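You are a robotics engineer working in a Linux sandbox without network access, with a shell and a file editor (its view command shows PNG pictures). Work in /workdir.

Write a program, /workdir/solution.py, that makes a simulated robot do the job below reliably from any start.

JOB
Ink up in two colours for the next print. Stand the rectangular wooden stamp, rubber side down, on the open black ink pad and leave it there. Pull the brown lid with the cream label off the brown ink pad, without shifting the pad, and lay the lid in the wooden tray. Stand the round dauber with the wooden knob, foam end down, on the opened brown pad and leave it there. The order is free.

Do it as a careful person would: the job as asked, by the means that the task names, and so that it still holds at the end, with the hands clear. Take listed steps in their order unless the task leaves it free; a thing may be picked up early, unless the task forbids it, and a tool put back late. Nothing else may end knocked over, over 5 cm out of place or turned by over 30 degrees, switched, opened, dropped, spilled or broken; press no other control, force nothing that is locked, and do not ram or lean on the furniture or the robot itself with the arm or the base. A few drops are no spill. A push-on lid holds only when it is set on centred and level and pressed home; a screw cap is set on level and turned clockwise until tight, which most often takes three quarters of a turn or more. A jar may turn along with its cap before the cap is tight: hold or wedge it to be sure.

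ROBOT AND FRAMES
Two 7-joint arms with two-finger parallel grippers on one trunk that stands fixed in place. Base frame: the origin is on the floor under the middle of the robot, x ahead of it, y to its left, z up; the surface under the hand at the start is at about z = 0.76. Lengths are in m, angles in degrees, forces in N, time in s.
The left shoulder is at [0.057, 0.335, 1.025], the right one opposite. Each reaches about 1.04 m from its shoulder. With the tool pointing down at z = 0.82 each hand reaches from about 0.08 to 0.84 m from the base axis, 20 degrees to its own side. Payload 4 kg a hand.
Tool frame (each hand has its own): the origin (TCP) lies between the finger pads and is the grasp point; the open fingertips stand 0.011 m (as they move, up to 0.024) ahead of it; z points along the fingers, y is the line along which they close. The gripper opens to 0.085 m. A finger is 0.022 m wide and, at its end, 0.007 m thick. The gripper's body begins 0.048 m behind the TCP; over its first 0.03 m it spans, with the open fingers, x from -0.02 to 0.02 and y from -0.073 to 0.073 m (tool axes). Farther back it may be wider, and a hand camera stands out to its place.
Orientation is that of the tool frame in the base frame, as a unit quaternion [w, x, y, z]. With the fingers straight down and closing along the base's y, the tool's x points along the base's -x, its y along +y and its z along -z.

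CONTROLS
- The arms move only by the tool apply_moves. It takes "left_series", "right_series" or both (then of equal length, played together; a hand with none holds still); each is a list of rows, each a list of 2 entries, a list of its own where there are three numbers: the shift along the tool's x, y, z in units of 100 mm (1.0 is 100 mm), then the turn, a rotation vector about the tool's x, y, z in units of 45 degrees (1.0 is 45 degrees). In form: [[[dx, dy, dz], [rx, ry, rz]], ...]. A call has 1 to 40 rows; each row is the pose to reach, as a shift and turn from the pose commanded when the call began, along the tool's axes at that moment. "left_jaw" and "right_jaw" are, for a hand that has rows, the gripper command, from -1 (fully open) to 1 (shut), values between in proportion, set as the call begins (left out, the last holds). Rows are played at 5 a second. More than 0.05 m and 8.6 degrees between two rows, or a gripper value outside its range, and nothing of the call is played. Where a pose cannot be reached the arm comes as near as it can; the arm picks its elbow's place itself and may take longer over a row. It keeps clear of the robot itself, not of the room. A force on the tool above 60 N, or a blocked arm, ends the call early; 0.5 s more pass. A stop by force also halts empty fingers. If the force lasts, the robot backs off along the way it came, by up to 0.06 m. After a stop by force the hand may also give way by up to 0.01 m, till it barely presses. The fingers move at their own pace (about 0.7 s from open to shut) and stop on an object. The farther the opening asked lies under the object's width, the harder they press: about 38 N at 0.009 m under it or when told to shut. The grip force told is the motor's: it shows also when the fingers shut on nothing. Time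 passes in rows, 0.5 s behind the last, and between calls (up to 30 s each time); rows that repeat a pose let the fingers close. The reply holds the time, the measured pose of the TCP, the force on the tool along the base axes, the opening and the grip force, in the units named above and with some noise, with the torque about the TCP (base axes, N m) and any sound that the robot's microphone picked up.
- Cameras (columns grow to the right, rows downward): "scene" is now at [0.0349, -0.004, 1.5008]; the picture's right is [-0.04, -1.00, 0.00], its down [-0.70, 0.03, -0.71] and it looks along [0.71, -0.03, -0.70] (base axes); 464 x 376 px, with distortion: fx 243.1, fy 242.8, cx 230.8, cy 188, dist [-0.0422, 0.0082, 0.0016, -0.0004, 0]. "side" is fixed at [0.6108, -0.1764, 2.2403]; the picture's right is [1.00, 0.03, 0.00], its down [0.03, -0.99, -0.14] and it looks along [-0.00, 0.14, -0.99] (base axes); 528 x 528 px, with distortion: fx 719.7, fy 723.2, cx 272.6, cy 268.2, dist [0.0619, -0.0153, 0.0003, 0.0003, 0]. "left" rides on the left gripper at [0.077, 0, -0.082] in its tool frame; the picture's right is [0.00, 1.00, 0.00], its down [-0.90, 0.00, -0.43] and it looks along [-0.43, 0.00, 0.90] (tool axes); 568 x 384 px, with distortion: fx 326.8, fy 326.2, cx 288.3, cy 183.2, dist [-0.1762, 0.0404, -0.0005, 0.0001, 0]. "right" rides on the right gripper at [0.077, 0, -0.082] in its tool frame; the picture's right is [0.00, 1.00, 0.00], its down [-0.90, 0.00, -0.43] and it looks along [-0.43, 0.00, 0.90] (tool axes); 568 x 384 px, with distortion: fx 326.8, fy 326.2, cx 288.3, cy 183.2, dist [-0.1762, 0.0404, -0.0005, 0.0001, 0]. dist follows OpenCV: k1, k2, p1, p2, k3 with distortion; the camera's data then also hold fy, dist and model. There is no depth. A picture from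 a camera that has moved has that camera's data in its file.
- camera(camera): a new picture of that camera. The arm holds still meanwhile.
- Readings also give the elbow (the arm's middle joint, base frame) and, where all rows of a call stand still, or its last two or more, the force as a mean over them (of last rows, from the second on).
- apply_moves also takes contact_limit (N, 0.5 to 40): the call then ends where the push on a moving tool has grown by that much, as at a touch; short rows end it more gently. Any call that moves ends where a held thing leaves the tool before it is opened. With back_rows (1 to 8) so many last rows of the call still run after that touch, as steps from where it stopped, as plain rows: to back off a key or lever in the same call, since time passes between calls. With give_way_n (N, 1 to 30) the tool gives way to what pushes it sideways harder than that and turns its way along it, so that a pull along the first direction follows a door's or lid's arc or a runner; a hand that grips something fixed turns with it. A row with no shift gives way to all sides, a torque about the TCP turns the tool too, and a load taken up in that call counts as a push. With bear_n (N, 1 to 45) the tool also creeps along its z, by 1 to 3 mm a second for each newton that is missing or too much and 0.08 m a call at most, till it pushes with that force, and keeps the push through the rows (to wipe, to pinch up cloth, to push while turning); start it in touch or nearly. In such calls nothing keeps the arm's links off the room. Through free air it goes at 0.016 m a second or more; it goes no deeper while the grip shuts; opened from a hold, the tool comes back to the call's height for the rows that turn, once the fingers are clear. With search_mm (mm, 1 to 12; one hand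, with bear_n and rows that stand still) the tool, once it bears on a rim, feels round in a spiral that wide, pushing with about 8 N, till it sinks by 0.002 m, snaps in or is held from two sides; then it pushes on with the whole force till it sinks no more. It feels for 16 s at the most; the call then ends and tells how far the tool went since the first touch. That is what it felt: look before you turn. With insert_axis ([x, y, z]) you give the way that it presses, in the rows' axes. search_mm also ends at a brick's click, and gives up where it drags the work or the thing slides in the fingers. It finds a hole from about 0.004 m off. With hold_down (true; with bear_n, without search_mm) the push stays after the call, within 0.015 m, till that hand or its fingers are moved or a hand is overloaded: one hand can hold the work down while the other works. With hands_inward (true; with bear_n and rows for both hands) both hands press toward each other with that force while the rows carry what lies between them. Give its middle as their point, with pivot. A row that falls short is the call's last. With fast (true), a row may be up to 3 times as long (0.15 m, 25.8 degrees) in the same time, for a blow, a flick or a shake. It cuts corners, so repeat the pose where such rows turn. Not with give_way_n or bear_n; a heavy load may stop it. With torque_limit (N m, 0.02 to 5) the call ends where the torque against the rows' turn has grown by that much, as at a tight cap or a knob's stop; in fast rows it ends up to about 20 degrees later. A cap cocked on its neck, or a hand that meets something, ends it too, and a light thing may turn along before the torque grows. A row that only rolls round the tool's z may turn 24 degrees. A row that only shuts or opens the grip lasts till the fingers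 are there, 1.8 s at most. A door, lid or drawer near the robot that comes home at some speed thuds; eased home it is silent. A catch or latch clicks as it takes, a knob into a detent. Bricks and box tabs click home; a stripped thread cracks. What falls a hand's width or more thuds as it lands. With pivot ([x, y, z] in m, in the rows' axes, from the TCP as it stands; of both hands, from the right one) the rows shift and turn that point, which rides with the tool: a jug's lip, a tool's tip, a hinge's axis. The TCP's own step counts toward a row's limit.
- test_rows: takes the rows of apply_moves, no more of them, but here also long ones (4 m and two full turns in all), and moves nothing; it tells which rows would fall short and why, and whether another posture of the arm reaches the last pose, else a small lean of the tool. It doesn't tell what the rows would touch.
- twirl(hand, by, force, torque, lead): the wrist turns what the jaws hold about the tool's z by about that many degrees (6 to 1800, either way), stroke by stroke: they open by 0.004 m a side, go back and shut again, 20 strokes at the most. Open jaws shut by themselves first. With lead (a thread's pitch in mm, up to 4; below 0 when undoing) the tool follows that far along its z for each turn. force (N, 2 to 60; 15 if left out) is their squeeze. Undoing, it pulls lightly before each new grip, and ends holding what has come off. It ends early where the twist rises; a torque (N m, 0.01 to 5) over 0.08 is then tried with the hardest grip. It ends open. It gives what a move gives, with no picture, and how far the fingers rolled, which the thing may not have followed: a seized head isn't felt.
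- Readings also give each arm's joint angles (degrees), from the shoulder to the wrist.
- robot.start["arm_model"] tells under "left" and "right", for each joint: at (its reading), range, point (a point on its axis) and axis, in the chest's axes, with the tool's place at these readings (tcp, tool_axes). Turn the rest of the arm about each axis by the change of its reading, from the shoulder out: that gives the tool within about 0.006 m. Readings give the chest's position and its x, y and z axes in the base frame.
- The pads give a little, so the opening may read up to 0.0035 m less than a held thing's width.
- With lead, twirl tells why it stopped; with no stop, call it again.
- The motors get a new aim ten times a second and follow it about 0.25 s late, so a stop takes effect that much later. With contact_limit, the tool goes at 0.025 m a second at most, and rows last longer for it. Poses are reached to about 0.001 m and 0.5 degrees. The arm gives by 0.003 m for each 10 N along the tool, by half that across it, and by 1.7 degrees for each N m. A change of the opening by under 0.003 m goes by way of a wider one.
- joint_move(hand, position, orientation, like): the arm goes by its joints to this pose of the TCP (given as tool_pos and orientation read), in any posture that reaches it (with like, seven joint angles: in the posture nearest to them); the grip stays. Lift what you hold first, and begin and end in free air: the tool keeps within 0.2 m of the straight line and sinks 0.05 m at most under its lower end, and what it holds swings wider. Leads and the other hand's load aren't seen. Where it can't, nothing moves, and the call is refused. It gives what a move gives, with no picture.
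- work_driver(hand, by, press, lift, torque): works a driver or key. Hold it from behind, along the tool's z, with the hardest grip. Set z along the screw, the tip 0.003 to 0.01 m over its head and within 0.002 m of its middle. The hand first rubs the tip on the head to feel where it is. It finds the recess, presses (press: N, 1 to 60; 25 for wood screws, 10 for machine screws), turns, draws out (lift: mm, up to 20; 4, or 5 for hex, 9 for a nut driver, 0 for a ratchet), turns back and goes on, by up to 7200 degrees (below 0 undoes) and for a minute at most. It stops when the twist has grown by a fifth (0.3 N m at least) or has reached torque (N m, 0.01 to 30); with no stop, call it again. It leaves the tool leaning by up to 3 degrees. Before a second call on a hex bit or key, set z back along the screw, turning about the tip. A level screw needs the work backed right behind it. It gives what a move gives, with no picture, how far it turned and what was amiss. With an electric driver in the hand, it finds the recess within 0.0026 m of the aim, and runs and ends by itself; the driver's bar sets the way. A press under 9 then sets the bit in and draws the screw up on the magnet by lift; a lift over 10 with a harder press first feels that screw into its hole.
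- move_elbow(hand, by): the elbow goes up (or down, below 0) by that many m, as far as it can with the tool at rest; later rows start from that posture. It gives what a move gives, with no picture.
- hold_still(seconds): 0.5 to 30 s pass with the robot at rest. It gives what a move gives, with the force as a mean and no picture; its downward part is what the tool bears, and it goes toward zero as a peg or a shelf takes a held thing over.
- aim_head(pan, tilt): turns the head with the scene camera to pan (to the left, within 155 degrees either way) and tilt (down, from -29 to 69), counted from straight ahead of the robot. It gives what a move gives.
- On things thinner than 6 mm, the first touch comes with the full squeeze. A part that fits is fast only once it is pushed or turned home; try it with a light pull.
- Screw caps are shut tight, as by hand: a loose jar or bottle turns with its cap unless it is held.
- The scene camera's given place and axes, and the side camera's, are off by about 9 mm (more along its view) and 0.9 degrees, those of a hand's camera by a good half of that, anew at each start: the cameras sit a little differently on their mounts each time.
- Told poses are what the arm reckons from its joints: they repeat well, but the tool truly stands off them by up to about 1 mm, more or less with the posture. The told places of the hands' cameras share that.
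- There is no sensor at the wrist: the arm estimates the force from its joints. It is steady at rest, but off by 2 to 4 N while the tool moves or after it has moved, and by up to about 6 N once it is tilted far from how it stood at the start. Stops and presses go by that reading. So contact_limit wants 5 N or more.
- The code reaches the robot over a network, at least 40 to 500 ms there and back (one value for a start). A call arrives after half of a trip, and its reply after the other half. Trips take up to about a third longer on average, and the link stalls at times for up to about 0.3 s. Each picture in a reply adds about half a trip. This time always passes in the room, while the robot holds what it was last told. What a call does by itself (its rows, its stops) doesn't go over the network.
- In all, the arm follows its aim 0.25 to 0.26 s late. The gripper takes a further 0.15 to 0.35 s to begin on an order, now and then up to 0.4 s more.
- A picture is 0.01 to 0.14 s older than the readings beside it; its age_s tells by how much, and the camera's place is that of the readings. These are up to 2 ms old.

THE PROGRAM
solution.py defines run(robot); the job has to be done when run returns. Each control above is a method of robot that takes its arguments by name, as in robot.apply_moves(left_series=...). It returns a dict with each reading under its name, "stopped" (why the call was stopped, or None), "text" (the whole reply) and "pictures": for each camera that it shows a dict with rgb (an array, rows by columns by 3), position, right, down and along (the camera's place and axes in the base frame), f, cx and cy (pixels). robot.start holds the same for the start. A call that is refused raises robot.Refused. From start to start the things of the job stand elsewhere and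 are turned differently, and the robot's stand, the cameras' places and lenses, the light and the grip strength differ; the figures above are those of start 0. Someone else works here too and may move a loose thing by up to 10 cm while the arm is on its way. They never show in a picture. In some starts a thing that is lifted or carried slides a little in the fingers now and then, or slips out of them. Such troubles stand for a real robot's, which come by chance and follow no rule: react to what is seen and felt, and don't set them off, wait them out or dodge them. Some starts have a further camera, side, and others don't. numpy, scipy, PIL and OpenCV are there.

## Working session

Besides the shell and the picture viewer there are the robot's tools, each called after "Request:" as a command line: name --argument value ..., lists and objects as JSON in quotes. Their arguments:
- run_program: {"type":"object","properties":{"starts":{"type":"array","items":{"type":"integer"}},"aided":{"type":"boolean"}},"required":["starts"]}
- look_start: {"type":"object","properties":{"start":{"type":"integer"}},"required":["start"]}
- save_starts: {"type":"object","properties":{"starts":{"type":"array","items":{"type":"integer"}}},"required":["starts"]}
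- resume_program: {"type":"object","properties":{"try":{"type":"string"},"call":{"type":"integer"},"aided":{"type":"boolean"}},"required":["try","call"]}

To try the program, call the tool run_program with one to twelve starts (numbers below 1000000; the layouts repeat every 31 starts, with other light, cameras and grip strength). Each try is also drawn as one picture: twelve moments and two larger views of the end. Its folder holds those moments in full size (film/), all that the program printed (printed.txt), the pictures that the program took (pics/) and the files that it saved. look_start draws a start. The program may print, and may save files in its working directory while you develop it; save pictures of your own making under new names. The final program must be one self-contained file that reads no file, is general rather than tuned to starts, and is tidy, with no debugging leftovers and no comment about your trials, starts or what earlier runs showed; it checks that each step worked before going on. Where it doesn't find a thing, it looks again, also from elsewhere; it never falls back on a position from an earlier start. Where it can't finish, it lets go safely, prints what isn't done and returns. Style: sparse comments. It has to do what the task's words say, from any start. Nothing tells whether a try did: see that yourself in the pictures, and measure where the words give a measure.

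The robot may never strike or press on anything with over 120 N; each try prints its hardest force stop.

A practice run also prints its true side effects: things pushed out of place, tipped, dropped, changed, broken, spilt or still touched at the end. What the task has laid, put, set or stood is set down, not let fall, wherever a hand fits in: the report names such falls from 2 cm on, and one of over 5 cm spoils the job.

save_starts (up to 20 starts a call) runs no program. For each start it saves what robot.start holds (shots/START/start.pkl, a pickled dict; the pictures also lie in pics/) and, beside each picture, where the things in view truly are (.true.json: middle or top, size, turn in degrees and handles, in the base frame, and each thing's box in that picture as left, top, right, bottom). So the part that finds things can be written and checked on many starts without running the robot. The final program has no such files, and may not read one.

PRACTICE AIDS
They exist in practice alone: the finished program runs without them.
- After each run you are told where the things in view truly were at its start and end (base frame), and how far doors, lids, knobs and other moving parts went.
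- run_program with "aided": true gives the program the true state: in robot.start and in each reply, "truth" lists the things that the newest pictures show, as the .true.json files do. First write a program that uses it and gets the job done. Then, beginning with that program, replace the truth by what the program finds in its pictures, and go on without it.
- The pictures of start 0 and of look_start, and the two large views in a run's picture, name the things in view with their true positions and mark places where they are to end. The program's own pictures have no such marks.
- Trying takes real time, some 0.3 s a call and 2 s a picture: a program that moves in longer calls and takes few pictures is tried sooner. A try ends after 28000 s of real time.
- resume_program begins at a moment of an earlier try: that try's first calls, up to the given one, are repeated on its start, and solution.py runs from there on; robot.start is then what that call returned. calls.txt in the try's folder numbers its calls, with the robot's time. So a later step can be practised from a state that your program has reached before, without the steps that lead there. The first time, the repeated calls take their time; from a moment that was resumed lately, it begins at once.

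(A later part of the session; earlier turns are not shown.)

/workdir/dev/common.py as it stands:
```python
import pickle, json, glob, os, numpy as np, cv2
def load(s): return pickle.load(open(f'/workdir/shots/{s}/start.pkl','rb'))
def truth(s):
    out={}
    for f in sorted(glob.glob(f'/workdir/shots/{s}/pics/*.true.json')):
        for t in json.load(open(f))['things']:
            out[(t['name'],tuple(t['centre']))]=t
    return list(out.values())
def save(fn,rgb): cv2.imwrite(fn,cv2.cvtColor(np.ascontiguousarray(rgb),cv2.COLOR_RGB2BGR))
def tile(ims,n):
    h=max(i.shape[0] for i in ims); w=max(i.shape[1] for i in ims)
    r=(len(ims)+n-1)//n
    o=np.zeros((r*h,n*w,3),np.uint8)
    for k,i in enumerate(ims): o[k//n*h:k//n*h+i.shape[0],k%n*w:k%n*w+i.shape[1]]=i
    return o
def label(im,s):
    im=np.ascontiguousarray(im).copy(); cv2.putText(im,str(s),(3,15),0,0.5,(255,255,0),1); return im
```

```bash
cd /workdir/dev; sed -n 1,330p act.py
```

```text
# ---------------------------------------------------------------- one arm

OPEN = 0.085
TRAVEL_HEIGHT = 0.9
EASY_POSTURE = [0, 35, -15, 95, 0, 20, 0]


class Trouble(Exception):
    pass


def angle_between(a, b):
    return float(np.degrees(Rotation.from_matrix(a.R.T @ b.R).magnitude()))


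def above(pose, height):
    """The tool pose drawn up, square to the line along which the fingers close."""
    way = UP - pose.R[:, 1] * pose.R[2, 1]
    return pose + way * height / way[2]


def at_least(pose, z):
    return pose + UP * max(0, z - pose.p[2])


class Arm:
    def __init__(self, robot, readings, side):
        self.robot, self.readings, self.side = robot, readings, side
        self.sign = 1 if side == 'left' else -1
        self.shoulder = np.array([0.057, 0.335 * self.sign, 1.025])
        self.rest = Pose((0.48, 0.42 * self.sign, 1.02), hand_axes(0, 20))
        self.mount, self.gains = np.zeros(6), None
        self.load = None

    @property
    def pose(self):
        w, x, y, z = self.readings[self.side + '_orientation']
        return Pose(self.readings[self.side + '_tool_pos'], Rotation.from_quat([x, y, z, w]).as_matrix())

    @property
    def width(self):
        return self.readings[self.side + '_width']

    @property
    def squeeze(self):
        return self.readings[self.side + '_grasp_force']

    def bearing(self, point):
        return float(np.degrees(np.arctan2(point[1] - self.shoulder[1], point[0] - self.shoulder[0])))

    def strain(self, pose, reach=0.712):
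        """How awkward a tool pose is; infinite where the arm can't take it."""
        wrist = pose.p - 0.3095 * pose.R[:, 2]
        twist = wrap(pose.yaw - self.bearing(pose.p))
        at_trunk = wrist[0] < 0.16 and abs(wrist[1]) < 0.25
        if not 0.27 < distance(wrist, self.shoulder) < reach or at_trunk or abs(twist) > 115 or pose.R[2, 2] > -0.4:
            return np.inf
        return (twist / 90) ** 2 + max(0, -self.sign * pose.p[1]) * 4

    def viewpoint(self, point, span, swing=0, tilt=25, sight=(0, -0.12)):
        """A tool pose whose camera has the point at that distance, on the given line of sight."""
        ray = np.array([-0.43, 0, 0.903]) + sight[0] * np.array([0, 1, 0]) + sight[1] * np.array([-0.903, 0, -0.43])
        ahead = np.array([0.077, 0, -0.082]) + span * ray / np.linalg.norm(ray)
        for share in (1, 0.5, 0):
            for t in sorted(range(-10, 61, 5), key=lambda t: abs(t - tilt)):
                axes = hand_axes(self.bearing(point) + swing * share, t)
                pose = at_least(Pose(point - axes @ ahead, axes), DESK + 0.115)
                if self.strain(pose) < np.inf:
                    return pose
        raise Trouble('a place to look from is out of reach')

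    def play(self, rows, width=None, **options):
        if width is not None:
            options[self.side + '_jaw'] = float(np.clip(1 - 2 * width / OPEN, -1, 1))
        self.readings.update(self.robot.apply_moves(**{self.side + '_series': rows}, **options))
        return self.readings['stopped']

    def set_width(self, width):
        self.play(self.rows([self.pose] * 4), width)

    def rows(self, path):
        steps = [self.pose.inverse() @ pose for pose in path]
        return [[(s.p * 10).tolist(), (Rotation.from_matrix(s.R).as_rotvec(degrees=True) / 45).tolist()] for s in steps]

    def press_down(self, force):
        self.play(self.rows([self.pose] * 6), bear_n=force, hold_down=True, insert_axis=(-self.pose.R[2]).tolist())

    def move(self, *stops, step=0.04, width=None, **options):
        """Goes through the poses on straight lines; tells why it stopped early, if it did."""
        path = [self.pose]
        for stop in stops:
            last = path[-1]
            twist = Rotation.from_matrix(last.R.T @ stop.R).as_rotvec()
            count = int(max(distance(last.p, stop.p) / step, angle_between(last, stop) / 7)) + 1
            path += [Pose(last.p + (stop.p - last.p) * k / count, last.R @ turn(twist * k / count))
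                     for k in range(1, count + 1)]
        path = path[1:] + path[-1:]
        for start in range(0, len(path), 40):
            if self.play(self.rows(path[start:start + 40]), width, **options):
                return self.readings['stopped']
        return None

    def is_at(self, pose, slack=0.004):
        return distance(self.pose.p, pose.p) < slack and angle_between(self.pose, pose) < 3

    def swing(self, pose):
        """Goes to a pose in free air by the joints, into a relaxed posture."""
        x, y, z, w = Rotation.from_matrix(pose.R).as_quat().tolist()
        try:
            self.readings.update(self.robot.joint_move(hand=self.side, position=pose.p.tolist(),
                                                       orientation=[w, x, y, z], like=EASY_POSTURE))
        except self.robot.Refused:
            self.move(pose)

    def travel(self, goal, width=OPEN):
        """Takes the empty hand over everything on the desk to a pose."""
        here = self.pose
        stops = [at_least(here, TRAVEL_HEIGHT), at_least(goal, TRAVEL_HEIGHT)]
        if abs(wrap(here.yaw - self.bearing(here.p)) - wrap(goal.yaw - self.bearing(goal.p))) > 120:
            middle = (stops[0].p + stops[1].p) / 2
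            stops.insert(1, Pose(middle, hand_axes(self.bearing(middle), 25)))
        if self.move(*stops, goal, width=width):
            raise Trouble('the arm was stopped on its way')
        joints = np.abs(self.readings[self.side + '_joint angles'])
        if not self.is_at(goal) or joints[4] > 120 or joints[6] > 150:
            self.move(at_least(self.pose, TRAVEL_HEIGHT + 0.03))
            self.swing(at_least(goal, TRAVEL_HEIGHT + 0.03))
            if self.move(goal) or not self.is_at(goal, 0.01):
                raise Trouble('the arm did not reach its place')

    def park(self):
        if not self.is_at(self.rest, 0.02):
            self.travel(self.rest)

    def lower(self, goal, step=0.005):
        """Goes gently toward a pose; tells whether a touch stopped the tool."""
        return bool(self.move(goal, step=step, contact_limit=7))

    def look(self):
        picture = self.robot.camera(camera=self.side)['pictures'][self.side]
        if self.gains is None:
            self.gains = grey_gains(picture)
        return View(picture, self.mount, self.gains, self.pose, self.width)


# ---------------------------------------------------------------- the job

GOES_ON = {'stamp': 'black pad', 'lid': 'tray', 'dauber': 'brown pad'}
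BED = {'black pad': (0.038, 0.027, 0.017), 'brown pad': (0.038, 0.027, 0.017), 'tray': (0.094, 0.064, 0.0045)}
STATIONS = [(0.54, 0.2, 0.4), (0.79, 0.12, 0.28), (0.76, 0.38, 0.33), (0.48, 0.45, 0.33), (0.66, 0.02, 0.28),
            (0.42, 0.1, 0.3), (0.88, 0.2, 0.28), (0.62, 0.3, 0.26)]  # x, y to the hand's own side, distance
UNDONE = {'stamp': 'the stamp is not standing on the black pad',
          'lid': 'the brown lid is not lying in the tray',
          'dauber': 'the dauber is not standing on the brown pad'}

Grip = namedtuple('Grip', 'pose width opening cost')  # pose: the tool in the thing's frame
Load = namedtuple('Load', 'name held width origin')  # held: the thing in the tool's frame


def grips(name):
    if name == 'dauber':
        return [Grip(Pose(UP * 0.052, hand_axes(yaw, tilt)), 0.025, 0.055, abs(tilt) / 30)
                for yaw in range(0, 360, 15) for tilt in range(-40, 61, 10)]
    if name == 'lid':
        return [Grip(Pose(UP * (0.0022 + tip_drop(0.068, tilt)), hand_axes(yaw, tilt)), 0.068, opening,
                     abs(tilt) / 30 + (opening < 0.08))
                for yaw in (0, 180) for tilt in range(-20, 51, 10) for opening in (0.082, 0.076)]
    sides = [(90, 0.065, OPEN, 0), (-90, 0.065, OPEN, 0), (0, 0.033, 0.055, 1), (180, 0.033, 0.055, 1)]
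    return [Grip(Pose(UP * (0.005 + tip_drop(width, tilt)), hand_axes(yaw, tilt)), width, opening,
                 cost + abs(tilt - 15) / 30)
            for yaw, width, opening, cost in sides for tilt in range(-10, 61, 5)]


@lru_cache
def hand_points(width):
    return np.concatenate([box_points(low, high, 0.006 if k < 4 else 0.015)
                           for k, (low, high) in enumerate(hand_boxes(width))])


def crowding(gap):
    return np.inf if gap < -0.003 else (max(0, 0.012 - gap) / 0.006) ** 2


class Job:
    def __init__(self, robot):
        self.robot = robot
        readings = dict(robot.start)
        self.arms = [Arm(robot, readings, side) for side in ('left', 'right')]
        self.things = {}
        self.done = set()

    def other(self, arm):
        return self.arms[arm is self.arms[0]]

    # ---- seeing

    def surface(self, point):
        """The height of what is known to lie under a point."""
        for name, (a, b, height) in BED.items():
            if name in self.things and box_distance(self.things[name].local(point)[:2], (a, b)) < 0.004:
                return self.things[name].p[2] + height
        return DESK

    def spot(self, view, name, radius=0.14):
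        """Updates a thing's pose from a picture, first where it was, then within radius; tells if it was seen."""
        known = self.things.get(name)
        best, best_score = None, 0.76 if name == 'dauber' else 0.66
        if known is not None:
            pose, score = refine(view, name, known)
            if score > 0.48 and distance(pose.p, known.p) < 0.015:
                only_confirms = score < 0.8 and distance(pose.p, known.p) < 0.005
                best, best_score = known if only_confirms else pose, max(best_score, score + 0.1)
        if best is None or best_score < 0.9:
            axis, foot = view.eye.R[:, 2], SHAPES[name].foot
            middle = view.eye.p + axis * (foot - view.eye.p[2]) / axis[2] if known is None else known.p
            for guess in guesses(view, name, np.append(middle[:2], foot), radius, 5):
                for start in self.postures(view, name, guess):
                    pose, score = refine(view, name, start)
                    if score > best_score and DESK - 0.012 < pose.p[2] < DESK + 0.04:
                        best, best_score = pose, score
                if best_score > 0.9:
                    break
        if best is not None:
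            self.things[name] = best
        return best is not None

    def postures(self, view, name, guess):
        if name != 'dauber':
            return [guess]
        height = self.surface(guess.p)
        slide = (guess.p + UP * 0.035 - view.eye.p) / (guess.p[2] + 0.035 - view.eye.p[2])
        wood = feature('wood', view.rgb)
        lying = lying_daubers(guess.p + slide * (height - DESK - 0.02) + UP * 0.02)
        return [guess + slide * (height - DESK), max(lying, key=lambda pose: silhouette_match(view, wood, pose))]

    def look_at(self, point, span, arm=None, **how):
        arm = arm or min(self.arms, key=lambda a: distance(a.shoulder, point) - 0.05 * (not a.is_at(a.rest, 0.02)))
        self.other(arm).park()
        arm.travel(arm.viewpoint(np.asarray(point), span, **how))
        return arm.look()

    def look_close(self, name, farther=0.0, **how):
        span = {'tray': 0.3, 'dauber': 0.19}.get(name, 0.2) + farther
        view = self.look_at(self.things[name].apply(UP * SHAPES[name].size[2] * 0.7), span, **how)
        before = self.things[name]
        if not self.spot(view, name, 0.14 + farther):
            return None
        if farther or distance(before.p, self.things[name].p) > 0.04:
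            return self.look_close(name)
        return view

    def stations(self):
        for (x, y, span), arm in product(STATIONS, self.arms):
            yield self.look_at((x, y * arm.sign, DESK), span, arm, swing=-arm.bearing((x, y * arm.sign)))

    def locate(self, name):
        """Looks at a thing from close by, searching the desk if need be; gives the picture."""
        if name in self.things:
            view = self.look_close(name) or self.look_close(name, 0.1, swing=30, tilt=15)
            if view:
                return view
        for far_view in self.stations():
            self.things.pop(name, None)
            if self.spot(far_view, name, 0.33):
                view = self.look_close(name)
                if view:
                    return view
        self.things.pop(name, None)
        raise Trouble(f'the {name} was not found')

    def calibrate(self, arm):
        """Works out how the hand's camera sits on its mount, from four pictures of the lid's label."""
        scale = np.array([0.003, 0.003, 0.006, 0.006, 0.006, 0.006, 0.02, 0.02, 0.1])
        lid, sightings = self.things['lid'], []
        for span, swing, tilt, sight in ((0.28, 0, 28, (0.35, -0.12)), (0.19, 70, 20, (0, -0.12)),
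                                         (0.19, -60, 20, (0, -0.12)), (0.17, 0, 12, (-0.25, -0.15))):
            view = self.look_at(lid.apply(UP * 0.013), span, arm, swing=swing * arm.sign, tilt=tilt, sight=sight)
            if not self.spot(view, 'lid', 0.06):
                return False
            sightings.append(trace(view, 'lid', self.things['lid'], 0.002))
        lid = Pose(np.append(lid.p[:2], SHAPES['lid'].foot), spin(self.things['lid'].yaw))

        def lid_for(x):
            return lid.nudged((x * scale)[[6, 7, 0, 0, 0, 8]] * (1, 1, 0, 0, 0, 1))

        def errors(x):
            for sighting in sightings:
                sighting.view.remount((x * scale)[:6])
            return np.concatenate([misfit(s, 'lid', lid_for(x)) for s in sightings] + [0.7 * x[:6]])
        result = least_squares(errors, np.zeros(9), loss='soft_l1')
        if np.percentile(np.abs(result.fun), 90) > 1.5 or np.abs(result.x[:6]).max() > 5:
            return False
        arm.mount = (result.x * scale)[:6]
        self.things['lid'] = lid_for(result.x)
        return True

    def prepare(self):
        for arm in self.arms:
            arm.move(at_least(arm.pose, TRAVEL_HEIGHT + 0.05))
            arm.swing(arm.rest)
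        for arm in self.arms:
            if not arm.is_at(arm.rest, 0.02):
                arm.swing(arm.rest)
            arm.look()
        self.locate('lid')
        for arm in self.arms:
            for _ in range(3):
                if self.calibrate(arm):
                    break
                self.locate('lid')
        self.things['brown pad'] = Pose(np.append(self.things['lid'].p[:2], DESK), spin(self.things['lid'].yaw))
        for view in self.stations():
            missing = [name for name in SHAPES if name not in self.things and not self.spot(view, name, 0.33)]
            if not missing:
                break

    # ---- planning

    def clearance(self, points, ignore=()):
        """The least distance from points to the known things; very negative under the desk top."""
        gaps = [1.0 if points[:, 2].min() > DESK else -1.0]
        for name, pose in self.things.items():
            if name not in ignore:
                size = np.array(SHAPES[name].size)
                q = pose.local(points) - UP * size[2] / 2
                side = box_distance(q[:, :2], size[:2] / 2, size[0] / 2 if name == 'dauber' else 0.004)
                if name == 'tray':
                    side = np.abs(side + 0.003) - 0.003
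```

```bash
cd /workdir/dev; sed -n 331,800p act.py; cat hooks.py; cat rp.py; cat lg.sh
```

```text
                gaps.append(box_distance(np.column_stack([np.maximum(side + 1, 0), q[:, 2]]), (1, size[2] / 2)).min())
        return min(gaps)

    def cost(self, arm, pose, opening, ignore, reach=0.712):
        strain = arm.strain(pose, reach)
        if strain == np.inf:
            return strain
        return strain + crowding(self.clearance(pose.apply(hand_points(opening)), ignore))

    def targets(self, name):
        onto = GOES_ON[name]
        yaws = range(0, 360, {'stamp': 180, 'lid': 90, 'dauber': 15}[name])
        return [self.things[onto] @ Pose(UP * BED[onto][2], spin(yaw)) for yaw in yaws]

    def best_place(self, arm, name, held, start, opening, reach=0.712):
        """The cost and the tool pose for setting a held thing down."""
        goals = [target @ held.inverse() for target in self.targets(name)]
        return min(((self.cost(arm, goal, opening, [name], reach) + (angle_between(start, goal) / 120) ** 4, goal)
                    for goal in goals), key=lambda option: option[0])

    def best_grip(self, name):
        thing = self.things[name]
        picks = [(grip.cost + self.cost(arm, thing @ grip.pose, grip.opening, [name]), arm, grip)
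                 for arm in self.arms for grip in grips(name)]
        best_cost, best = np.inf, None
        for cost, arm, grip in sorted(picks, key=lambda pick: pick[0]):
            if cost >= best_cost:
                break
            cost += self.best_place(arm, name, grip.pose.inverse(), thing @ grip.pose, grip.opening)[0]
            if cost < best_cost:
                best_cost, best = cost, (arm, grip)
        if best is None:
            raise Trouble(f'there is no way to take the {name} to the {GOES_ON[name]}')
        return best

    def best_opening_grips(self):
        """One hand's grip on the brown pad's base and the other's on its lid."""
        lid, options = self.things['lid'], []
        pad = Pose(np.append(lid.p[:2], DESK), lid.R)
        for holder, yaw in product(self.arms, (0, 180)):
            puller, facing = self.other(holder), Pose(np.zeros(3), spin(yaw))
            holds, pulls = [], []
            for tilt, opening in product((60, 50, 40), (0.079, 0.075)):
                pose = facing @ Pose((-0.037, 0, 0.0013 + tip_drop(0.067, tilt)), hand_axes(0, tilt))
                cost = (60 - tilt) / 5 + (opening < 0.078) + self.cost(holder, pad @ pose, opening, ['lid', 'brown pad'])
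                holds.append(Grip(pose, 0.068, opening, cost))
            for ahead, tilt, opening in product((0.004, 0.01, 0.016, 0.022, 0.028), (0, -10, -20), (0.079, 0.075)):
                pose = facing @ Pose((ahead, 0, 0.0024 + tip_drop(0.067, tilt)), hand_axes(0, tilt))
                cost = ahead * 100 - tilt / 10 + (opening < 0.078) + self.cost(puller, lid @ pose, opening, ['lid', 'brown pad'])
                if cost < np.inf:
                    cost += self.best_place(puller, 'lid', pose.inverse(), lid @ pose, 0.08)[0]
                pulls.append(Grip(pose, 0.068, opening, cost))
            for hold, pull in product(holds, pulls):
                if hold.cost + pull.cost < np.inf:
                    points = (pad @ hold.pose).local((lid @ pull.pose).apply(hand_points(pull.opening)))
                    gap = min(box_distance(points - box.mean(0), np.ptp(box, axis=0) / 2).min()
                              for box in hand_boxes(hold.opening))
                    options.append((hold.cost + pull.cost + crowding(gap), holder, hold, pull))
        cost, *choice = min(options, key=lambda option: option[0], default=[np.inf])
        if cost == np.inf:
            raise Trouble('there is no room to hold the brown pad')
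        return choice

    # ---- handling

    def confirm(self, arm, name):
        """Looks again at a thing that the hand is about to take."""
        before = self.things[name]
        if not self.spot(arm.look(), name):
            raise Trouble(f'the {name} is no longer under the hand')
        if distance(before.p, self.things[name].p) > 0.015 or angle_between(before, self.things[name]) > 12:
            raise Trouble(f'the {name} has moved')
        return self.things[name]

    def reach_round(self, arm, goal):
        """Brings the open fingers down round a thing."""
        arm.move(above(goal, 0.035))
        if arm.lower(goal):
            if arm.pose.p[2] - goal.p[2] > 0.003:
                raise Trouble('the fingers met something')
            arm.move(above(arm.pose, 0.002))

    def grasp(self, arm, name, grip):
        self.reach_round(arm, self.confirm(arm, name) @ grip.pose)
        arm.set_width(0)
        if abs(arm.width - grip.width) > 0.005:
            raise Trouble(f'the fingers did not close on the {name}')
        arm.load = Load(name, arm.pose.inverse() @ self.things[name], arm.width, self.things[name])
        if not self.check_load(arm, arm.look()):
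            arm.load = None
            raise Trouble(f'the {name} is not between the fingers')

    def check_load(self, arm, view=None):
        """Makes sure that the thing is still held; with a picture, measures how it sits in the fingers."""
        name, held, width, _ = arm.load
        if arm.width < width - 0.008:
            self.things[name] = Pose(np.append((arm.pose @ held).p[:2], SHAPES[name].foot), spin((arm.pose @ held).yaw))
            arm.load = None
            raise Trouble(f'the {name} slipped out of the fingers')
        if view is None:
            return True
        pose, score = fit([view], name, arm.pose @ held, HELD, arm.pose.R)
        if score < 0.45:
            return False
        arm.load = arm.load._replace(held=arm.pose.inverse() @ pose)
        return True

    def carry(self, arm, goal):
        """Takes the held thing, a little above all that lies on the way, to a place over the goal."""
        name, held = arm.load[:2]
        start, end = (arm.pose @ held).p, (goal @ held).p
        way = np.linspace(start, end, 30)
        tops = [pose.p[2] + SHAPES[other].size[2] for other, pose in self.things.items() if other != name and
                box_distance(pose.local(way)[:, :2], np.array(SHAPES[other].size[:2]) / 2).min() < 0.075]
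        height = max(tops + [DESK + 0.02]) + 0.014
        stopped = arm.move(arm.pose + UP * max(0, height - start[2]), step=0.012)
        stopped = stopped or arm.move(goal + UP * (height - end[2]), step=0.022)
        self.check_load(arm)
        if stopped:
            raise Trouble(f'the hand was stopped while carrying the {name}')

    def set_down(self, arm, goal):
        """Lowers the held thing till it rests and lets go; if it rests at another height, keeps hold of it."""
        touched = arm.lower(goal + UP * 0.007) or arm.lower(goal - UP * 0.012, step=0.002)
        self.check_load(arm)
        if not touched or abs(arm.pose.p[2] - goal.p[2]) > 0.007:
            return False
        self.let_go(arm)
        return True

    def let_go(self, arm):
        name, held, width, _ = arm.load
        pose = arm.pose @ held
        self.things[name] = Pose(pose.p, spin(pose.yaw))
        arm.load = None
        arm.set_width(min(OPEN, width + (0.012 if name == 'lid' else 0.025)))
        arm.move(above(arm.pose, 0.05), step=0.015)

    def deliver(self, arm):
        name = arm.load.name
        onto = GOES_ON[name]

        def goal():
            cost, pose = self.best_place(arm, name, arm.load.held, arm.pose, 0.08 if name == 'lid' else 0.06, 0.728)
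            if cost == np.inf:
                raise Trouble(f'the {onto} is out of reach')
            return pose
        for _ in range(4):
            place, before = goal(), self.things[onto]
            self.carry(arm, place - spin(place.yaw)[:, 0] * (0.01 if onto == 'tray' else 0.045 + 0.035 * place.R[2, 0]))
            view = arm.look()
            self.check_load(arm, view)
            if not self.spot(view, onto):
                arm.move(arm.pose + UP * 0.08, step=0.02)
                self.check_load(arm)
                if not self.spot(arm.look(), onto, 0.25):
                    raise Trouble(f'the {onto} is not where it was')
            elif distance(before.p, self.things[onto].p) < 0.02:
                self.carry(arm, goal())
                self.check_load(arm, arm.look())
                self.carry(arm, goal())
                if self.set_down(arm, goal()):
                    return
        raise Trouble(f'the {name} found no rest on the {onto}')

    def pull_lid(self):
        """One hand keeps the pad's base on the desk while the other pulls the lid off; gives that hand."""
        holder, hold, pull = self.best_opening_grips()
        puller = self.other(holder)

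        def hold_pose():
            lid = self.things['lid']
            self.things['brown pad'] = Pose(np.append(lid.p[:2], DESK), spin(lid.yaw))
            return self.things['brown pad'] @ hold.pose
        back = -spin(hold_pose().yaw)[:, 0]
        puller.park()
        holder.move(at_least(holder.pose, TRAVEL_HEIGHT + 0.04))
        holder.swing(hold_pose() + back * 0.015 + UP * 0.15)
        holder.move(hold_pose() + back * 0.01 + UP * 0.06, width=hold.opening)
        self.confirm(holder, 'lid')
        self.reach_round(holder, hold_pose())
        before = self.things['lid']
        if distance(self.confirm(holder, 'lid').p[:2], before.p[:2]) > 0.004:
            raise Trouble('the brown pad is not centred between the fingers')
        holder.set_width(0.066)
        if holder.squeeze < 2.5:
            raise Trouble('the fingers did not close on the brown pad')
        if holder.squeeze < 8:
            holder.set_width(holder.width - (holder.width - 0.066) * 10 / holder.squeeze)
        puller.travel(above(self.things['lid'] @ pull.pose, 0.06), pull.opening)
        self.grasp(puller, 'lid', pull)
        holder.press_down(12)
        start = puller.pose
        for _ in range(10):
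            puller.play(puller.rows([puller.pose + UP * 0.003] * 2))
            self.check_load(puller)
            if 'pop' in puller.readings['text'] or puller.pose.p[2] - start.p[2] > 0.02:
                break
        if holder.squeeze < 2.5:
            raise Trouble('the pad came up with its lid')
        holder.move(holder.pose + UP * 0.009, step=0.003, width=hold.opening)
        holder.set_width(hold.opening)
        puller.move(start + UP * 0.03, step=0.008)
        self.check_load(puller)
        holder.move(holder.pose + back * 0.04 + UP * 0.03, holder.pose + back * 0.04 + UP * 0.15, step=0.03)
        return puller

    def lid_is_on(self):
        lid = self.things['lid']
        return lid.lean < 6 and abs(lid.p[2] - SHAPES['lid'].foot) < 0.004 and self.surface(lid.p) != self.things['tray'].p[2] + BED['tray'][2]

    def place(self, name):
        self.locate(GOES_ON[name])
        self.locate(name)
        if name == 'lid' and self.lid_is_on():
            arm = self.pull_lid()
        else:
            arm, grip = self.best_grip(name)
            self.other(arm).park()
            arm.travel(above(self.things[name] @ grip.pose, 0.05), grip.opening)
            self.grasp(arm, name, grip)
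        self.deliver(arm)

    def is_placed(self, name):
        onto = GOES_ON[name]
        self.spot(self.locate(name), onto, 0.06)
        thing = self.things[onto].inverse() @ self.things[name]
        a, b = np.array(SHAPES[name].size[:2]) / 2
        foot = DAUBER_RINGS[0] if name == 'dauber' else [(i * a, j * b, 0) for i in (-1, 1) for j in (-1, 1)]
        within = (np.abs(thing.apply(foot)[:, :2]) < np.array(BED[onto][:2]) + 0.001).all()
        return within and thing.lean < 8 and abs(thing.p[2] - BED[onto][2]) < 0.006

    def withdraw(self):
        """Puts back whatever is held, and takes both hands away."""
        for arm in self.arms:
            try:
                if arm.load:
                    goal = arm.load.origin @ arm.load.held.inverse()
                    self.carry(arm, goal)
                    arm.lower(goal - UP * 0.02, step=0.003)
            except Trouble:
                pass
            if arm.load:
                self.let_go(arm)
        for arm in sorted(self.arms, key=lambda a: a.pose.R[2, 2]):
            if arm.pose.p[2] < TRAVEL_HEIGHT - 0.02:
                arm.set_width(min(OPEN, arm.width + 0.012))
                arm.move(above(arm.pose, 0.04), at_least(above(arm.pose, 0.04), TRAVEL_HEIGHT + 0.03), step=0.02)
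            if arm.pose.R[2, 2] > -0.7:
                arm.swing(arm.rest)
            arm.park()

    def work(self):
        for _ in range(3):
            for name in GOES_ON:
                for _ in range(4):
                    if name in self.done or name == 'dauber' and 'lid' not in self.done:
                        break
                    try:
                        self.place(name)
                        self.withdraw()
                        if self.is_placed(name):
                            self.done.add(name)
                    except (Trouble, self.robot.Refused) as trouble:
                        print(f'{name}: {trouble}')
                        self.withdraw()
            self.done = {name for name in GOES_ON if name in self.done and self.is_placed(name)}
            if len(self.done) == len(GOES_ON):
                return


def run(robot):
    job = Job(robot)
    for stage in (lambda: (job.prepare(), job.work()), job.withdraw):
        try:
            stage()
        except (Trouble, robot.Refused) as trouble:
            print(f'Stopped: {trouble}')
    undone = [text for name, text in UNDONE.items() if name not in job.done]
    print('Not done: ' + '; '.join(undone) if undone else 'All three steps are done.')


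# ---- dev hooks
import pickle, time, sys as _sys
_N=[0]
def _log(*a):
    with open('log.txt','a') as f: f.write(' '.join(str(x) for x in a)+'\n')
def _ps(p): return None if p is None else f'{np.round(p.p,4).tolist()} y{p.yaw:.1f} l{p.lean:.1f}'
def _who():
    f=_sys._getframe(2); o=[]
    while f and len(o)<3:
        n=f.f_code.co_name
        if not n.startswith('_') and n not in('move','play','<lambda>'): o.append(n)
        f=f.f_back
    return '<'.join(o)
def _state(a):
    r=a.readings; s=a.side
    return f"{s[0]} t{r['clock']:.0f} {r[s+'_tool_pos']} y{a.pose.yaw:.0f} t{180-a.pose.lean:.0f} F{r[s+'_ft_force']} w{a.width} g{a.squeeze} q{[round(x) for x in r[s+'_joint angles']]} {r.get('stopped') or ''} {[l for l in r.get('text','').split(chr(10)) if 'heard' in l or 'out of reach' in l] or ''}"
def _wrap(cls,name,after):
    old=getattr(cls,name)
    def _new(self,*a,**k):
        out=old(self,*a,**k); after(self,out,*a,**k); return out
    setattr(cls,name,_new)
_wrap(Arm,'play',lambda s,o,*a,**k:_log(' ',_who(),_state(s)))
_wrap(Arm,'swing',lambda s,o,*a,**k:_log('  swing',_state(s)))
def _pic(s,v):
    v.n=_N[0]; pickle.dump(dict(pic=v.picture,mount=s.mount,gains=s.gains,p=s.pose.p,R=s.pose.R,width=s.width,side=s.side),open(f'v{_N[0]:03d}.pkl','wb')); _N[0]+=1
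_wrap(Arm,'look',_pic)
_S=[]
_fit0=fit
def fit(views,name,pose,*a,**k):
    out=_fit0(views,name,pose,*a,**k); _S.append(round(out[1],2)); return out
def _sp(s,o,view,name,*a,**k):
    _log('SPOT',view.n,name,o,_ps(s.things.get(name)),_S[:],_who()); _S.clear()
_wrap(Job,'spot',_sp)
def _ld(s,o,arm,view=None):
    if view is not None: _log('LOAD',view.n,arm.load.name,o,np.round(arm.load.held.p,4).tolist(),_ps(arm.pose@arm.load.held),_S[:]); _S.clear()
_wrap(Job,'check_load',_ld)
_wrap(Job,'calibrate',lambda s,o,arm:_log('CAL',arm.side,o,np.round(arm.mount*1000,1).tolist(),_ps(s.things['lid'])))
_wrap(Job,'is_placed',lambda s,o,name:_log('PLACED',name,o,_ps(s.things[GOES_ON[name]].inverse()@s.things[name])))
_wrap(Job,'best_grip',lambda s,o,name:_log('GRIP',name,o[0].side,_ps(o[1].pose),o[1][1:]))
_wrap(Job,'best_opening_grips',lambda s,o:_log('GRIPS',o[0].side,_ps(o[1].pose),o[1][1:],_ps(o[2].pose),o[2][1:]))
_print0=print
def print(*a): _print0(*a); _log('PRINT',*a)
import sys,re,glob,pickle
sys.path.insert(0,'/workdir/dev')
from common import save,tile,label
from sol import *
def rdir(d): return sorted(glob.glob('/workdir/runs/*'+d))[-1]
def view(d,n):
    r=pickle.load(open(f'{rdir(d)}/v{n:03d}.pkl','rb')); return View(r['pic'],r['mount'],r['gains'],Pose(r['p'],r['R']),r['width'])
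def spots(d,n):
    out=[]
    for l in open(rdir(d)+'/log.txt'):
        m=re.match(rf'(SPOT|LOAD) {n} (.*?) (True|False) (?:\[[^\]]*\] )?(\[[^\]]*\]) y(\S+) l(\S+)',l)
        if m: out.append((m[2],Pose(eval(m[4]),spin(float(m[5]))),m[3]))
    return out
def draw(v,items,k=1,crop=None):
    im=cv2.resize(v.picture['rgb'],None,fx=k,fy=k,interpolation=cv2.INTER_CUBIC)
    for name,p,ok in items:
        sh=SHAPES[name]; P=DAUBER_RINGS[[1,5]].reshape(-1,3) if name=='dauber' else outline(sh.mark)[0]+UP*sh.size[2]
        for q in (v.project(p.apply(P))+0.5)*k-0.5: cv2.circle(im,(int(round(q[0])),int(round(q[1]))),0 if k<2 else 1,(0,255,0) if ok=='True' else (255,0,0),-1)
    return im
if __name__=='__main__':
    cols=int(sys.argv[1]); k=float(sys.argv[2]); ims=[]
    for a in sys.argv[3:]:
        d,ix=a.split(':')
        for n in map(int,ix.split(',')): ims.append(label(draw(view(d,n),spots(d,n),k),f'{d} {n}'))
    save('/workdir/dev/sheet.png',tile(ims,cols))
#!/bin/sh
# brief digest of runs: lg.sh 012
for d in /workdir/runs/$1_*; do echo "== $(basename $d)"; grep -E "^(CAL.*False|PLACED|PRINT|GRIP|LOAD.*False)|left the tool|out of reach|swing.*travel" $d/log.txt | sed 's/np.float64//g; s/\([0-9]\.[0-9]\{4\}\)[0-9]*/\1/g' | awk '!/^PLACED.*True/ || !s[$2]++' | cut -c1-${2:-150}; done
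```

```bash
cd /workdir/dev; ls ../runs; for s in 11 12 24; do echo "=== $s"; grep -E "^(SPOT|LOAD|PLACED|PRINT|GRIP)" ../runs/012_start$s/log.txt | sed 's/np.float64//g; s/\([0-9]\.[0-9]\{4\}\)[0-9]*/\1/g' | sed -n '14,48p' | cut -c1-170; done
```

```text
003_start0
004_start0
005_start0
006_start1
007_start2
007_start3
007_start7
007_start9
008_start10
008_start11
008_start12
008_start24
008_start4
008_start5
008_start6
008_start8
009_start5
010_start5
011_start5
012_start11
012_start12
012_start2
012_start24
=== 11
SPOT 12 dauber False None [0.66, 0.55, 0.34, 0.31, -0.0, -0.0, 0.31, 0.22, 0.0, 0.25] prepare<run<<module>
SPOT 13 stamp False None [0.0, 0.0, 0.0, 0.0, 0.0, 0.0, 0.0, 0.0, 0.0, 0.0] prepare<run<<module>
SPOT 13 black pad False None [0.04, 0.24, 0.22, 0.04, 0.2] prepare<run<<module>
SPOT 13 dauber True [0.5345, -0.3628, 0.76] y0.0 l0.0 [0.9, 0.58, 0.64, 0.49, 0.08, 0.3, 0.01, 0.01, -0.0, 0.01] prepare<run<<module>
SPOT 14 stamp True [0.7665, 0.1826, 0.7627] y-90.4 l0.0 [0.0, 0.0, 0.0, 0.0, 0.0, 0.0, 1.0, 1.0] prepare<run<<module>
SPOT 14 black pad True [0.8052, 0.008, 0.762] y-74.0 l0.0 [0.83, 0.17, 0.12, 0.0, 0.14] prepare<run<<module>
SPOT 15 black pad True [0.8092, -0.0087, 0.762] y-73.8 l0.0 [0.47, 1.0] look_close<locate<place
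SPOT 16 stamp True [0.7655, 0.1833, 0.7628] y-90.2 l0.0 [1.0, 1.0] look_close<locate<place
GRIP stamp left [0.0, 0.0, 0.0257] y90.0 l145.0 (0.065, 0.085, 0.6666)
SPOT 17 stamp True [0.7659, 0.1837, 0.7621] y-90.3 l0.0 [1.0, 1.0] confirm<grasp<place
LOAD 18 stamp True [-0.0149, -0.0008, 0.0215] [0.766, 0.1845, 0.7619] y-90.7 l1.3 [0.86]
LOAD 19 stamp True [-0.0147, -0.0004, 0.0211] [0.7483, -0.0277, 0.7935] y-73.7 l0.2 [0.88]
SPOT 19 black pad True [0.8093, -0.0089, 0.762] y-73.6 l0.0 [0.94] deliver<place<work
LOAD 20 stamp True [-0.015, -0.0006, 0.0215] [0.8093, -0.0084, 0.7934] y-73.6 l0.2 [0.86]
SPOT 21 stamp False [0.8101, -0.0098, 0.7781] y-73.5 l0.0 [0.0, 0.0, 0.0, 0.0, 0.0, 0.0, 0.0, 0.0, 0.0, 0.0, 0.0, 0.0] look_close<locate<is_placed
SPOT 22 stamp False [0.8101, -0.0098, 0.7781] y-73.5 l0.0 [0.0, 0.0, 0.0, 0.0, 0.0, 0.0, 0.0, 0.0, 0.0, 0.0, 0.0, 0.0] look_close<locate<is_placed
SPOT 23 stamp False None [0.0, 0.0, 0.0, 0.0, 0.0, 0.0, 0.0, 0.0, 0.0, 0.0] locate<is_placed<work
SPOT 24 stamp False None [0.0, 0.0, 0.0, 0.0, 0.0, 0.0, 0.0, 0.0, 0.0, 0.0] locate<is_placed<work
SPOT 25 stamp False None [0.0, 0.0, 0.0, 0.0, 0.0, 0.0, 0.0, 0.0, 0.0, 0.0] locate<is_placed<work
SPOT 26 stamp False None [0.0, 0.0, 0.0, 0.0, 0.0, 0.0, 0.0, 0.0, 0.0, 0.0] locate<is_placed<work
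SPOT 27 stamp False None [0.2, 0.0, 0.0, 0.0, 0.0, 0.0, 0.03, 0.04, 0.0, 0.0] locate<is_placed<work
SPOT 28 stamp False None [0.0, 0.0, 0.0, 0.0, 0.0, 0.0, 0.0, 0.0, 0.0, 0.0] locate<is_placed<work
SPOT 29 stamp False None [0.0, 0.0, 0.25, 0.0, 0.11, 0.25, 0.39, 0.44, 0.0, 0.0] locate<is_placed<work
SPOT 30 stamp False None [0.0, 0.0, 0.21, 0.21, 0.0, 0.0, 0.54, 0.51, 0.0, 0.0] locate<is_placed<work
SPOT 31 stamp False None [0.0, 0.0, 0.0, 0.0, 0.0, 0.0, 0.0, 0.0, 0.0, 0.0] locate<is_placed<work
SPOT 32 stamp False None [0.0, 0.0, 0.0, 0.0, 0.0, 0.0, 0.0, 0.0, 0.0, 0.0] locate<is_placed<work
SPOT 33 stamp False None [0.0, 0.0, 0.0, 0.0, 0.0, 0.0, 0.0, 0.0, 0.0, 0.0] locate<is_placed<work
SPOT 34 stamp False None [0.0, 0.0, 0.0, 0.0, 0.0, 0.0, 0.0, 0.0, 0.0, 0.0] locate<is_placed<work
SPOT 35 stamp False None [0.0, 0.0, 0.0, 0.0, 0.0, 0.0, 0.0, 0.0, 0.0, 0.0] locate<is_placed<work
SPOT 36 stamp False None [0.0, 0.0, 0.0, 0.0, 0.0, 0.0, 0.0, 0.0, 0.0, 0.0] locate<is_placed<work
SPOT 37 stamp False None [0.14, 0.12, 0.0, 0.0, 0.0, 0.0, 0.0, 0.0, 0.0, 0.0] locate<is_placed<work
SPOT 38 stamp False None [0.0, 0.0, 0.0, 0.0, 0.0, 0.0, 0.0, 0.0, 0.0, 0.0] locate<is_placed<work
PRINT stamp: the stamp was not found
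SPOT 39 black pad True [0.8092, -0.0105, 0.762] y-73.7 l0.0 [0.99] look_close<locate<place
SPOT 40 stamp False None [0.0, 0.0, 0.0, 0.0, 0.0, 0.0, 0.0, 0.0, 0.0, 0.0] locate<place<work
=== 12
SPOT 12 dauber False None [0.66, 0.51, -0.0, 0.3, -0.0, 0.0, 0.38, 0.31, 0.0, 0.0] prepare<run<<module>
SPOT 13 stamp False None [0.0, 0.0, 0.0, 0.0, 0.0, 0.0, 0.0, 0.0, 0.1, 0.15] prepare<run<<module>
SPOT 13 black pad False None [0.0, 0.0, 0.1, 0.0, 0.14] prepare<run<<module>
SPOT 13 dauber True [0.4638, -0.327, 0.7601] y0.0 l0.0 [0.9, 0.51] prepare<run<<module>
SPOT 14 stamp True [0.7654, 0.1818, 0.7625] y-90.4 l0.0 [1.0, 1.0] prepare<run<<module>
SPOT 14 black pad True [0.8048, 0.0079, 0.762] y-73.9 l0.0 [0.81, 0.04, 0.11, 0.01, 0.14] prepare<run<<module>
SPOT 15 black pad True [0.8083, -0.0088, 0.762] y-73.7 l0.0 [0.44, 1.0] look_close<locate<place
SPOT 16 stamp True [0.7645, 0.1828, 0.7626] y-90.2 l0.0 [1.0, 1.0] look_close<locate<place
GRIP stamp left [0.0, 0.0, 0.0257] y90.0 l145.0 (0.065, 0.085, 0.6666)
SPOT 17 stamp True [0.7648, 0.1833, 0.7615] y-90.4 l0.0 [1.0, 1.0] confirm<grasp<place
LOAD 18 stamp True [-0.0153, -0.0002, 0.0189] [0.7633, 0.1845, 0.7627] y-90.2 l0.9 [0.93]
LOAD 19 stamp True [-0.0206, 0.0004, 0.0379] [0.7522, -0.025, 0.7744] y-76.0 l22.2 [1.0]
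SPOT 19 black pad True [0.8081, -0.0091, 0.762] y-73.8 l0.0 [0.94] deliver<place<work
PRINT stamp: the black pad is out of reach
SPOT 20 black pad True [0.8088, -0.0077, 0.762] y-73.3 l0.0 [1.0] look_close<locate<place
SPOT 21 stamp True [0.7659, 0.1829, 0.7628] y-89.2 l0.0 [1.0, 1.0] look_close<locate<place
GRIP stamp left [0.0, 0.0, 0.0257] y90.0 l145.0 (0.065, 0.085, 0.6666)
SPOT 22 stamp True [0.7662, 0.1832, 0.7616] y-89.4 l0.0 [1.0, 1.0] confirm<grasp<place
LOAD 23 stamp True [-0.0146, -0.0005, 0.0211] [0.7658, 0.184, 0.7616] y-89.4 l0.2 [0.94]
LOAD 24 stamp True [-0.0148, -0.0009, 0.0238] [0.7483, -0.0253, 0.7918] y-73.7 l5.7 [0.99]
SPOT 24 black pad True [0.8082, -0.009, 0.762] y-73.6 l0.0 [0.9] deliver<place<work
LOAD 25 stamp True [-0.0145, -0.0007, 0.0232] [0.808, -0.0088, 0.7937] y-73.6 l0.5 [1.0]
SPOT 26 stamp True [0.81, -0.0077, 0.7792] y-72.9 l0.0 [1.0, 1.0] look_close<locate<is_placed
SPOT 26 black pad False [0.8082, -0.009, 0.762] y-73.6 l0.0 [0.0, 0.0, 0.0, 0.0, 0.18] is_placed<work<run
PLACED stamp True [-0.0008, 0.0021, 0.0172] y0.8 l0.0
SPOT 27 tray True [0.4721, 0.1479, 0.76] y-18.8 l0.0 [0.93] look_close<locate<place
SPOT 28 lid True [0.5392, 0.0005, 0.7687] y-0.3 l0.0 [1.0, 1.0] look_close<locate<place
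GRIPS right [-0.037, 0.0, 0.0194] y0.0 l120.0 (0.068, 0.079, (4.4122)) [0.028, 0.0, 0.0195] y0.0 l180.0 (0.068, 0.079, (3.0808))
SPOT 29 lid True [0.5407, 0.0015, 0.7682] y-0.0 l0.0 [1.0, 1.0] confirm<pull_lid<place
SPOT 30 lid True [0.5422, 0.002, 0.7672] y0.2 l0.0 [0.83, 0.82] confirm<pull_lid<place
SPOT 31 lid True [0.5402, 0.0016, 0.7671] y-0.4 l0.0 [1.0, 1.0] confirm<grasp<pull_lid
LOAD 32 lid True [-0.0289, -0.0004, 0.0204] [0.5398, 0.0021, 0.7663] y-0.4 l0.8 [0.75]
LOAD 33 lid True [-0.0256, -0.0002, 0.0298] [0.4655, 0.1506, 0.7896] y-19.2 l16.8 [1.0]
SPOT 33 tray False [0.4721, 0.1479, 0.76] y-18.8 l0.0 [0.07, 0.0, 0.07, 0.14, 0.19, 0.12] deliver<place<work
SPOT 34 tray False [0.4721, 0.1479, 0.76] y-18.8 l0.0 [0.0, 0.18, 0.0, 0.25, 0.42, 0.32] deliver<place<work
=== 24
SPOT 12 dauber True [0.4566, -0.0973, 0.7601] y0.0 l0.0 [0.84, 0.77, 0.84, 0.7, 0.63, 0.31, 0.64, 0.38, -0.0, 0.19] prepare<run<<module>
SPOT 13 stamp False None [0.0, 0.0, 0.0, 0.0, 0.0, 0.0, 0.0, 0.0, 0.2, 0.2] prepare<run<<module>
SPOT 13 black pad False None [0.11, 0.21, 0.2, 0.15, 0.0] prepare<run<<module>
SPOT 14 stamp True [0.7652, 0.1822, 0.7621] y-90.1 l0.0 [1.0, 1.0] prepare<run<<module>
SPOT 14 black pad True [0.8054, 0.0089, 0.762] y-73.6 l0.0 [0.78, 0.06, 0.14, 0.01, 0.18] prepare<run<<module>
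SPOT 15 black pad True [0.8087, -0.0083, 0.762] y-73.5 l0.0 [0.43, 0.99] look_close<locate<place
SPOT 16 stamp True [0.7648, 0.1835, 0.7624] y-90.0 l0.0 [1.0, 1.0] look_close<locate<place
GRIP stamp left [0.0, 0.0, 0.0257] y90.0 l145.0 (0.065, 0.085, 0.6666)
SPOT 17 stamp True [0.7659, 0.1835, 0.762] y-90.2 l0.0 [1.0, 1.0] confirm<grasp<place
LOAD 18 stamp True [-0.0155, -0.0006, 0.0215] [0.7661, 0.1836, 0.7614] y-90.1 l0.4 [0.97]
LOAD 19 stamp True [-0.0154, -0.001, 0.0211] [0.7457, -0.0273, 0.7945] y-73.8 l0.5 [0.93]
SPOT 19 black pad True [0.8091, -0.0082, 0.762] y-73.5 l0.0 [0.9] deliver<place<work
LOAD 20 stamp True [-0.0154, -0.0005, 0.0207] [0.8095, -0.008, 0.7945] y-73.2 l0.1 [0.99]
SPOT 21 stamp True [0.8109, -0.0097, 0.779] y-73.8 l0.0 [1.0, 1.0] look_close<locate<is_placed
SPOT 21 black pad False [0.8091, -0.0082, 0.762] y-73.5 l0.0 [0.0, 0.0, 0.0, 0.0, 0.12, 0.06] is_placed<work<run
PLACED stamp True [0.0019, 0.0013, 0.017] y-0.3 l0.0
SPOT 22 tray True [0.5663, 0.1368, 0.76] y1.5 l0.0 [0.97] look_close<locate<place
SPOT 23 lid True [0.5397, 0.0008, 0.7683] y-0.1 l0.0 [1.0, 1.0] look_close<locate<place
GRIPS right [-0.037, 0.0, 0.0194] y0.0 l120.0 (0.068, 0.079, (5.2091)) [0.004, 0.0, 0.0195] y0.0 l180.0 (0.068, 0.079, (0.6717))
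SPOT 24 lid True [0.5419, 0.0001, 0.7679] y-0.4 l0.0 [1.0, 1.0] confirm<pull_lid<place
SPOT 25 lid True [0.5425, 0.0004, 0.7673] y-0.3 l0.0 [0.82, 0.82] confirm<pull_lid<place
SPOT 26 lid True [0.5406, 0.0008, 0.7677] y-0.3 l0.0 [1.0, 1.0] confirm<grasp<pull_lid
LOAD 27 lid True [-0.0049, -0.0008, 0.0217] [0.5406, 0.0012, 0.7666] y-0.2 l0.4 [1.0]
LOAD 28 lid True [-0.0051, -0.0007, 0.0221] [0.5569, 0.1361, 0.7989] y1.1 l0.5 [1.0]
SPOT 28 tray False [0.5663, 0.1368, 0.76] y1.5 l0.0 [0.47, 0.47, 0.14, 0.2, 0.2, 0.0] deliver<place<work
SPOT 29 tray False [0.5663, 0.1368, 0.76] y1.5 l0.0 [0.31, 0.38, 0.15, 0.42, 0.0, 0.0] deliver<place<work
PRINT lid: the tray is not where it was
SPOT 30 tray True [0.5643, 0.1393, 0.76] y0.5 l0.0 [0.99] look_close<locate<place
SPOT 31 lid True [0.541, 0.0001, 0.7694] y-0.4 l0.0 [1.0, 1.0] look_close<locate<place
GRIPS right [-0.037, 0.0, 0.0194] y0.0 l120.0 (0.068, 0.075, (5.5713)) [0.004, 0.0, 0.0195] y0.0 l180.0 (0.068, 0.079, (0.6628))
SPOT 32 lid True [0.5429, -0.0003, 0.7694] y-0.8 l0.0 [1.0, 1.0] confirm<pull_lid<place
SPOT 33 lid True [0.5439, -0.0001, 0.7685] y-0.7 l0.0 [0.82, 0.82] confirm<pull_lid<place
SPOT 34 lid True [0.5421, 0.0005, 0.7692] y-0.2 l0.0 [1.0, 1.0] confirm<grasp<pull_lid
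LOAD 35 lid True [-0.0049, -0.001, 0.0215] [0.5415, 0.0011, 0.7678] y-0.2 l0.3 [1.0]
LOAD 36 lid True [-0.0077, -0.001, 0.0253] [0.5516, 0.1394, 0.7946] y0.6 l1.0 [0.82]
```

```bash
cd /workdir/dev; python3 rp.py 3 1 012_start11:21,19,20 012_start12:33,34,19 012_start24:28,29,22
```

```text
(no output)
```

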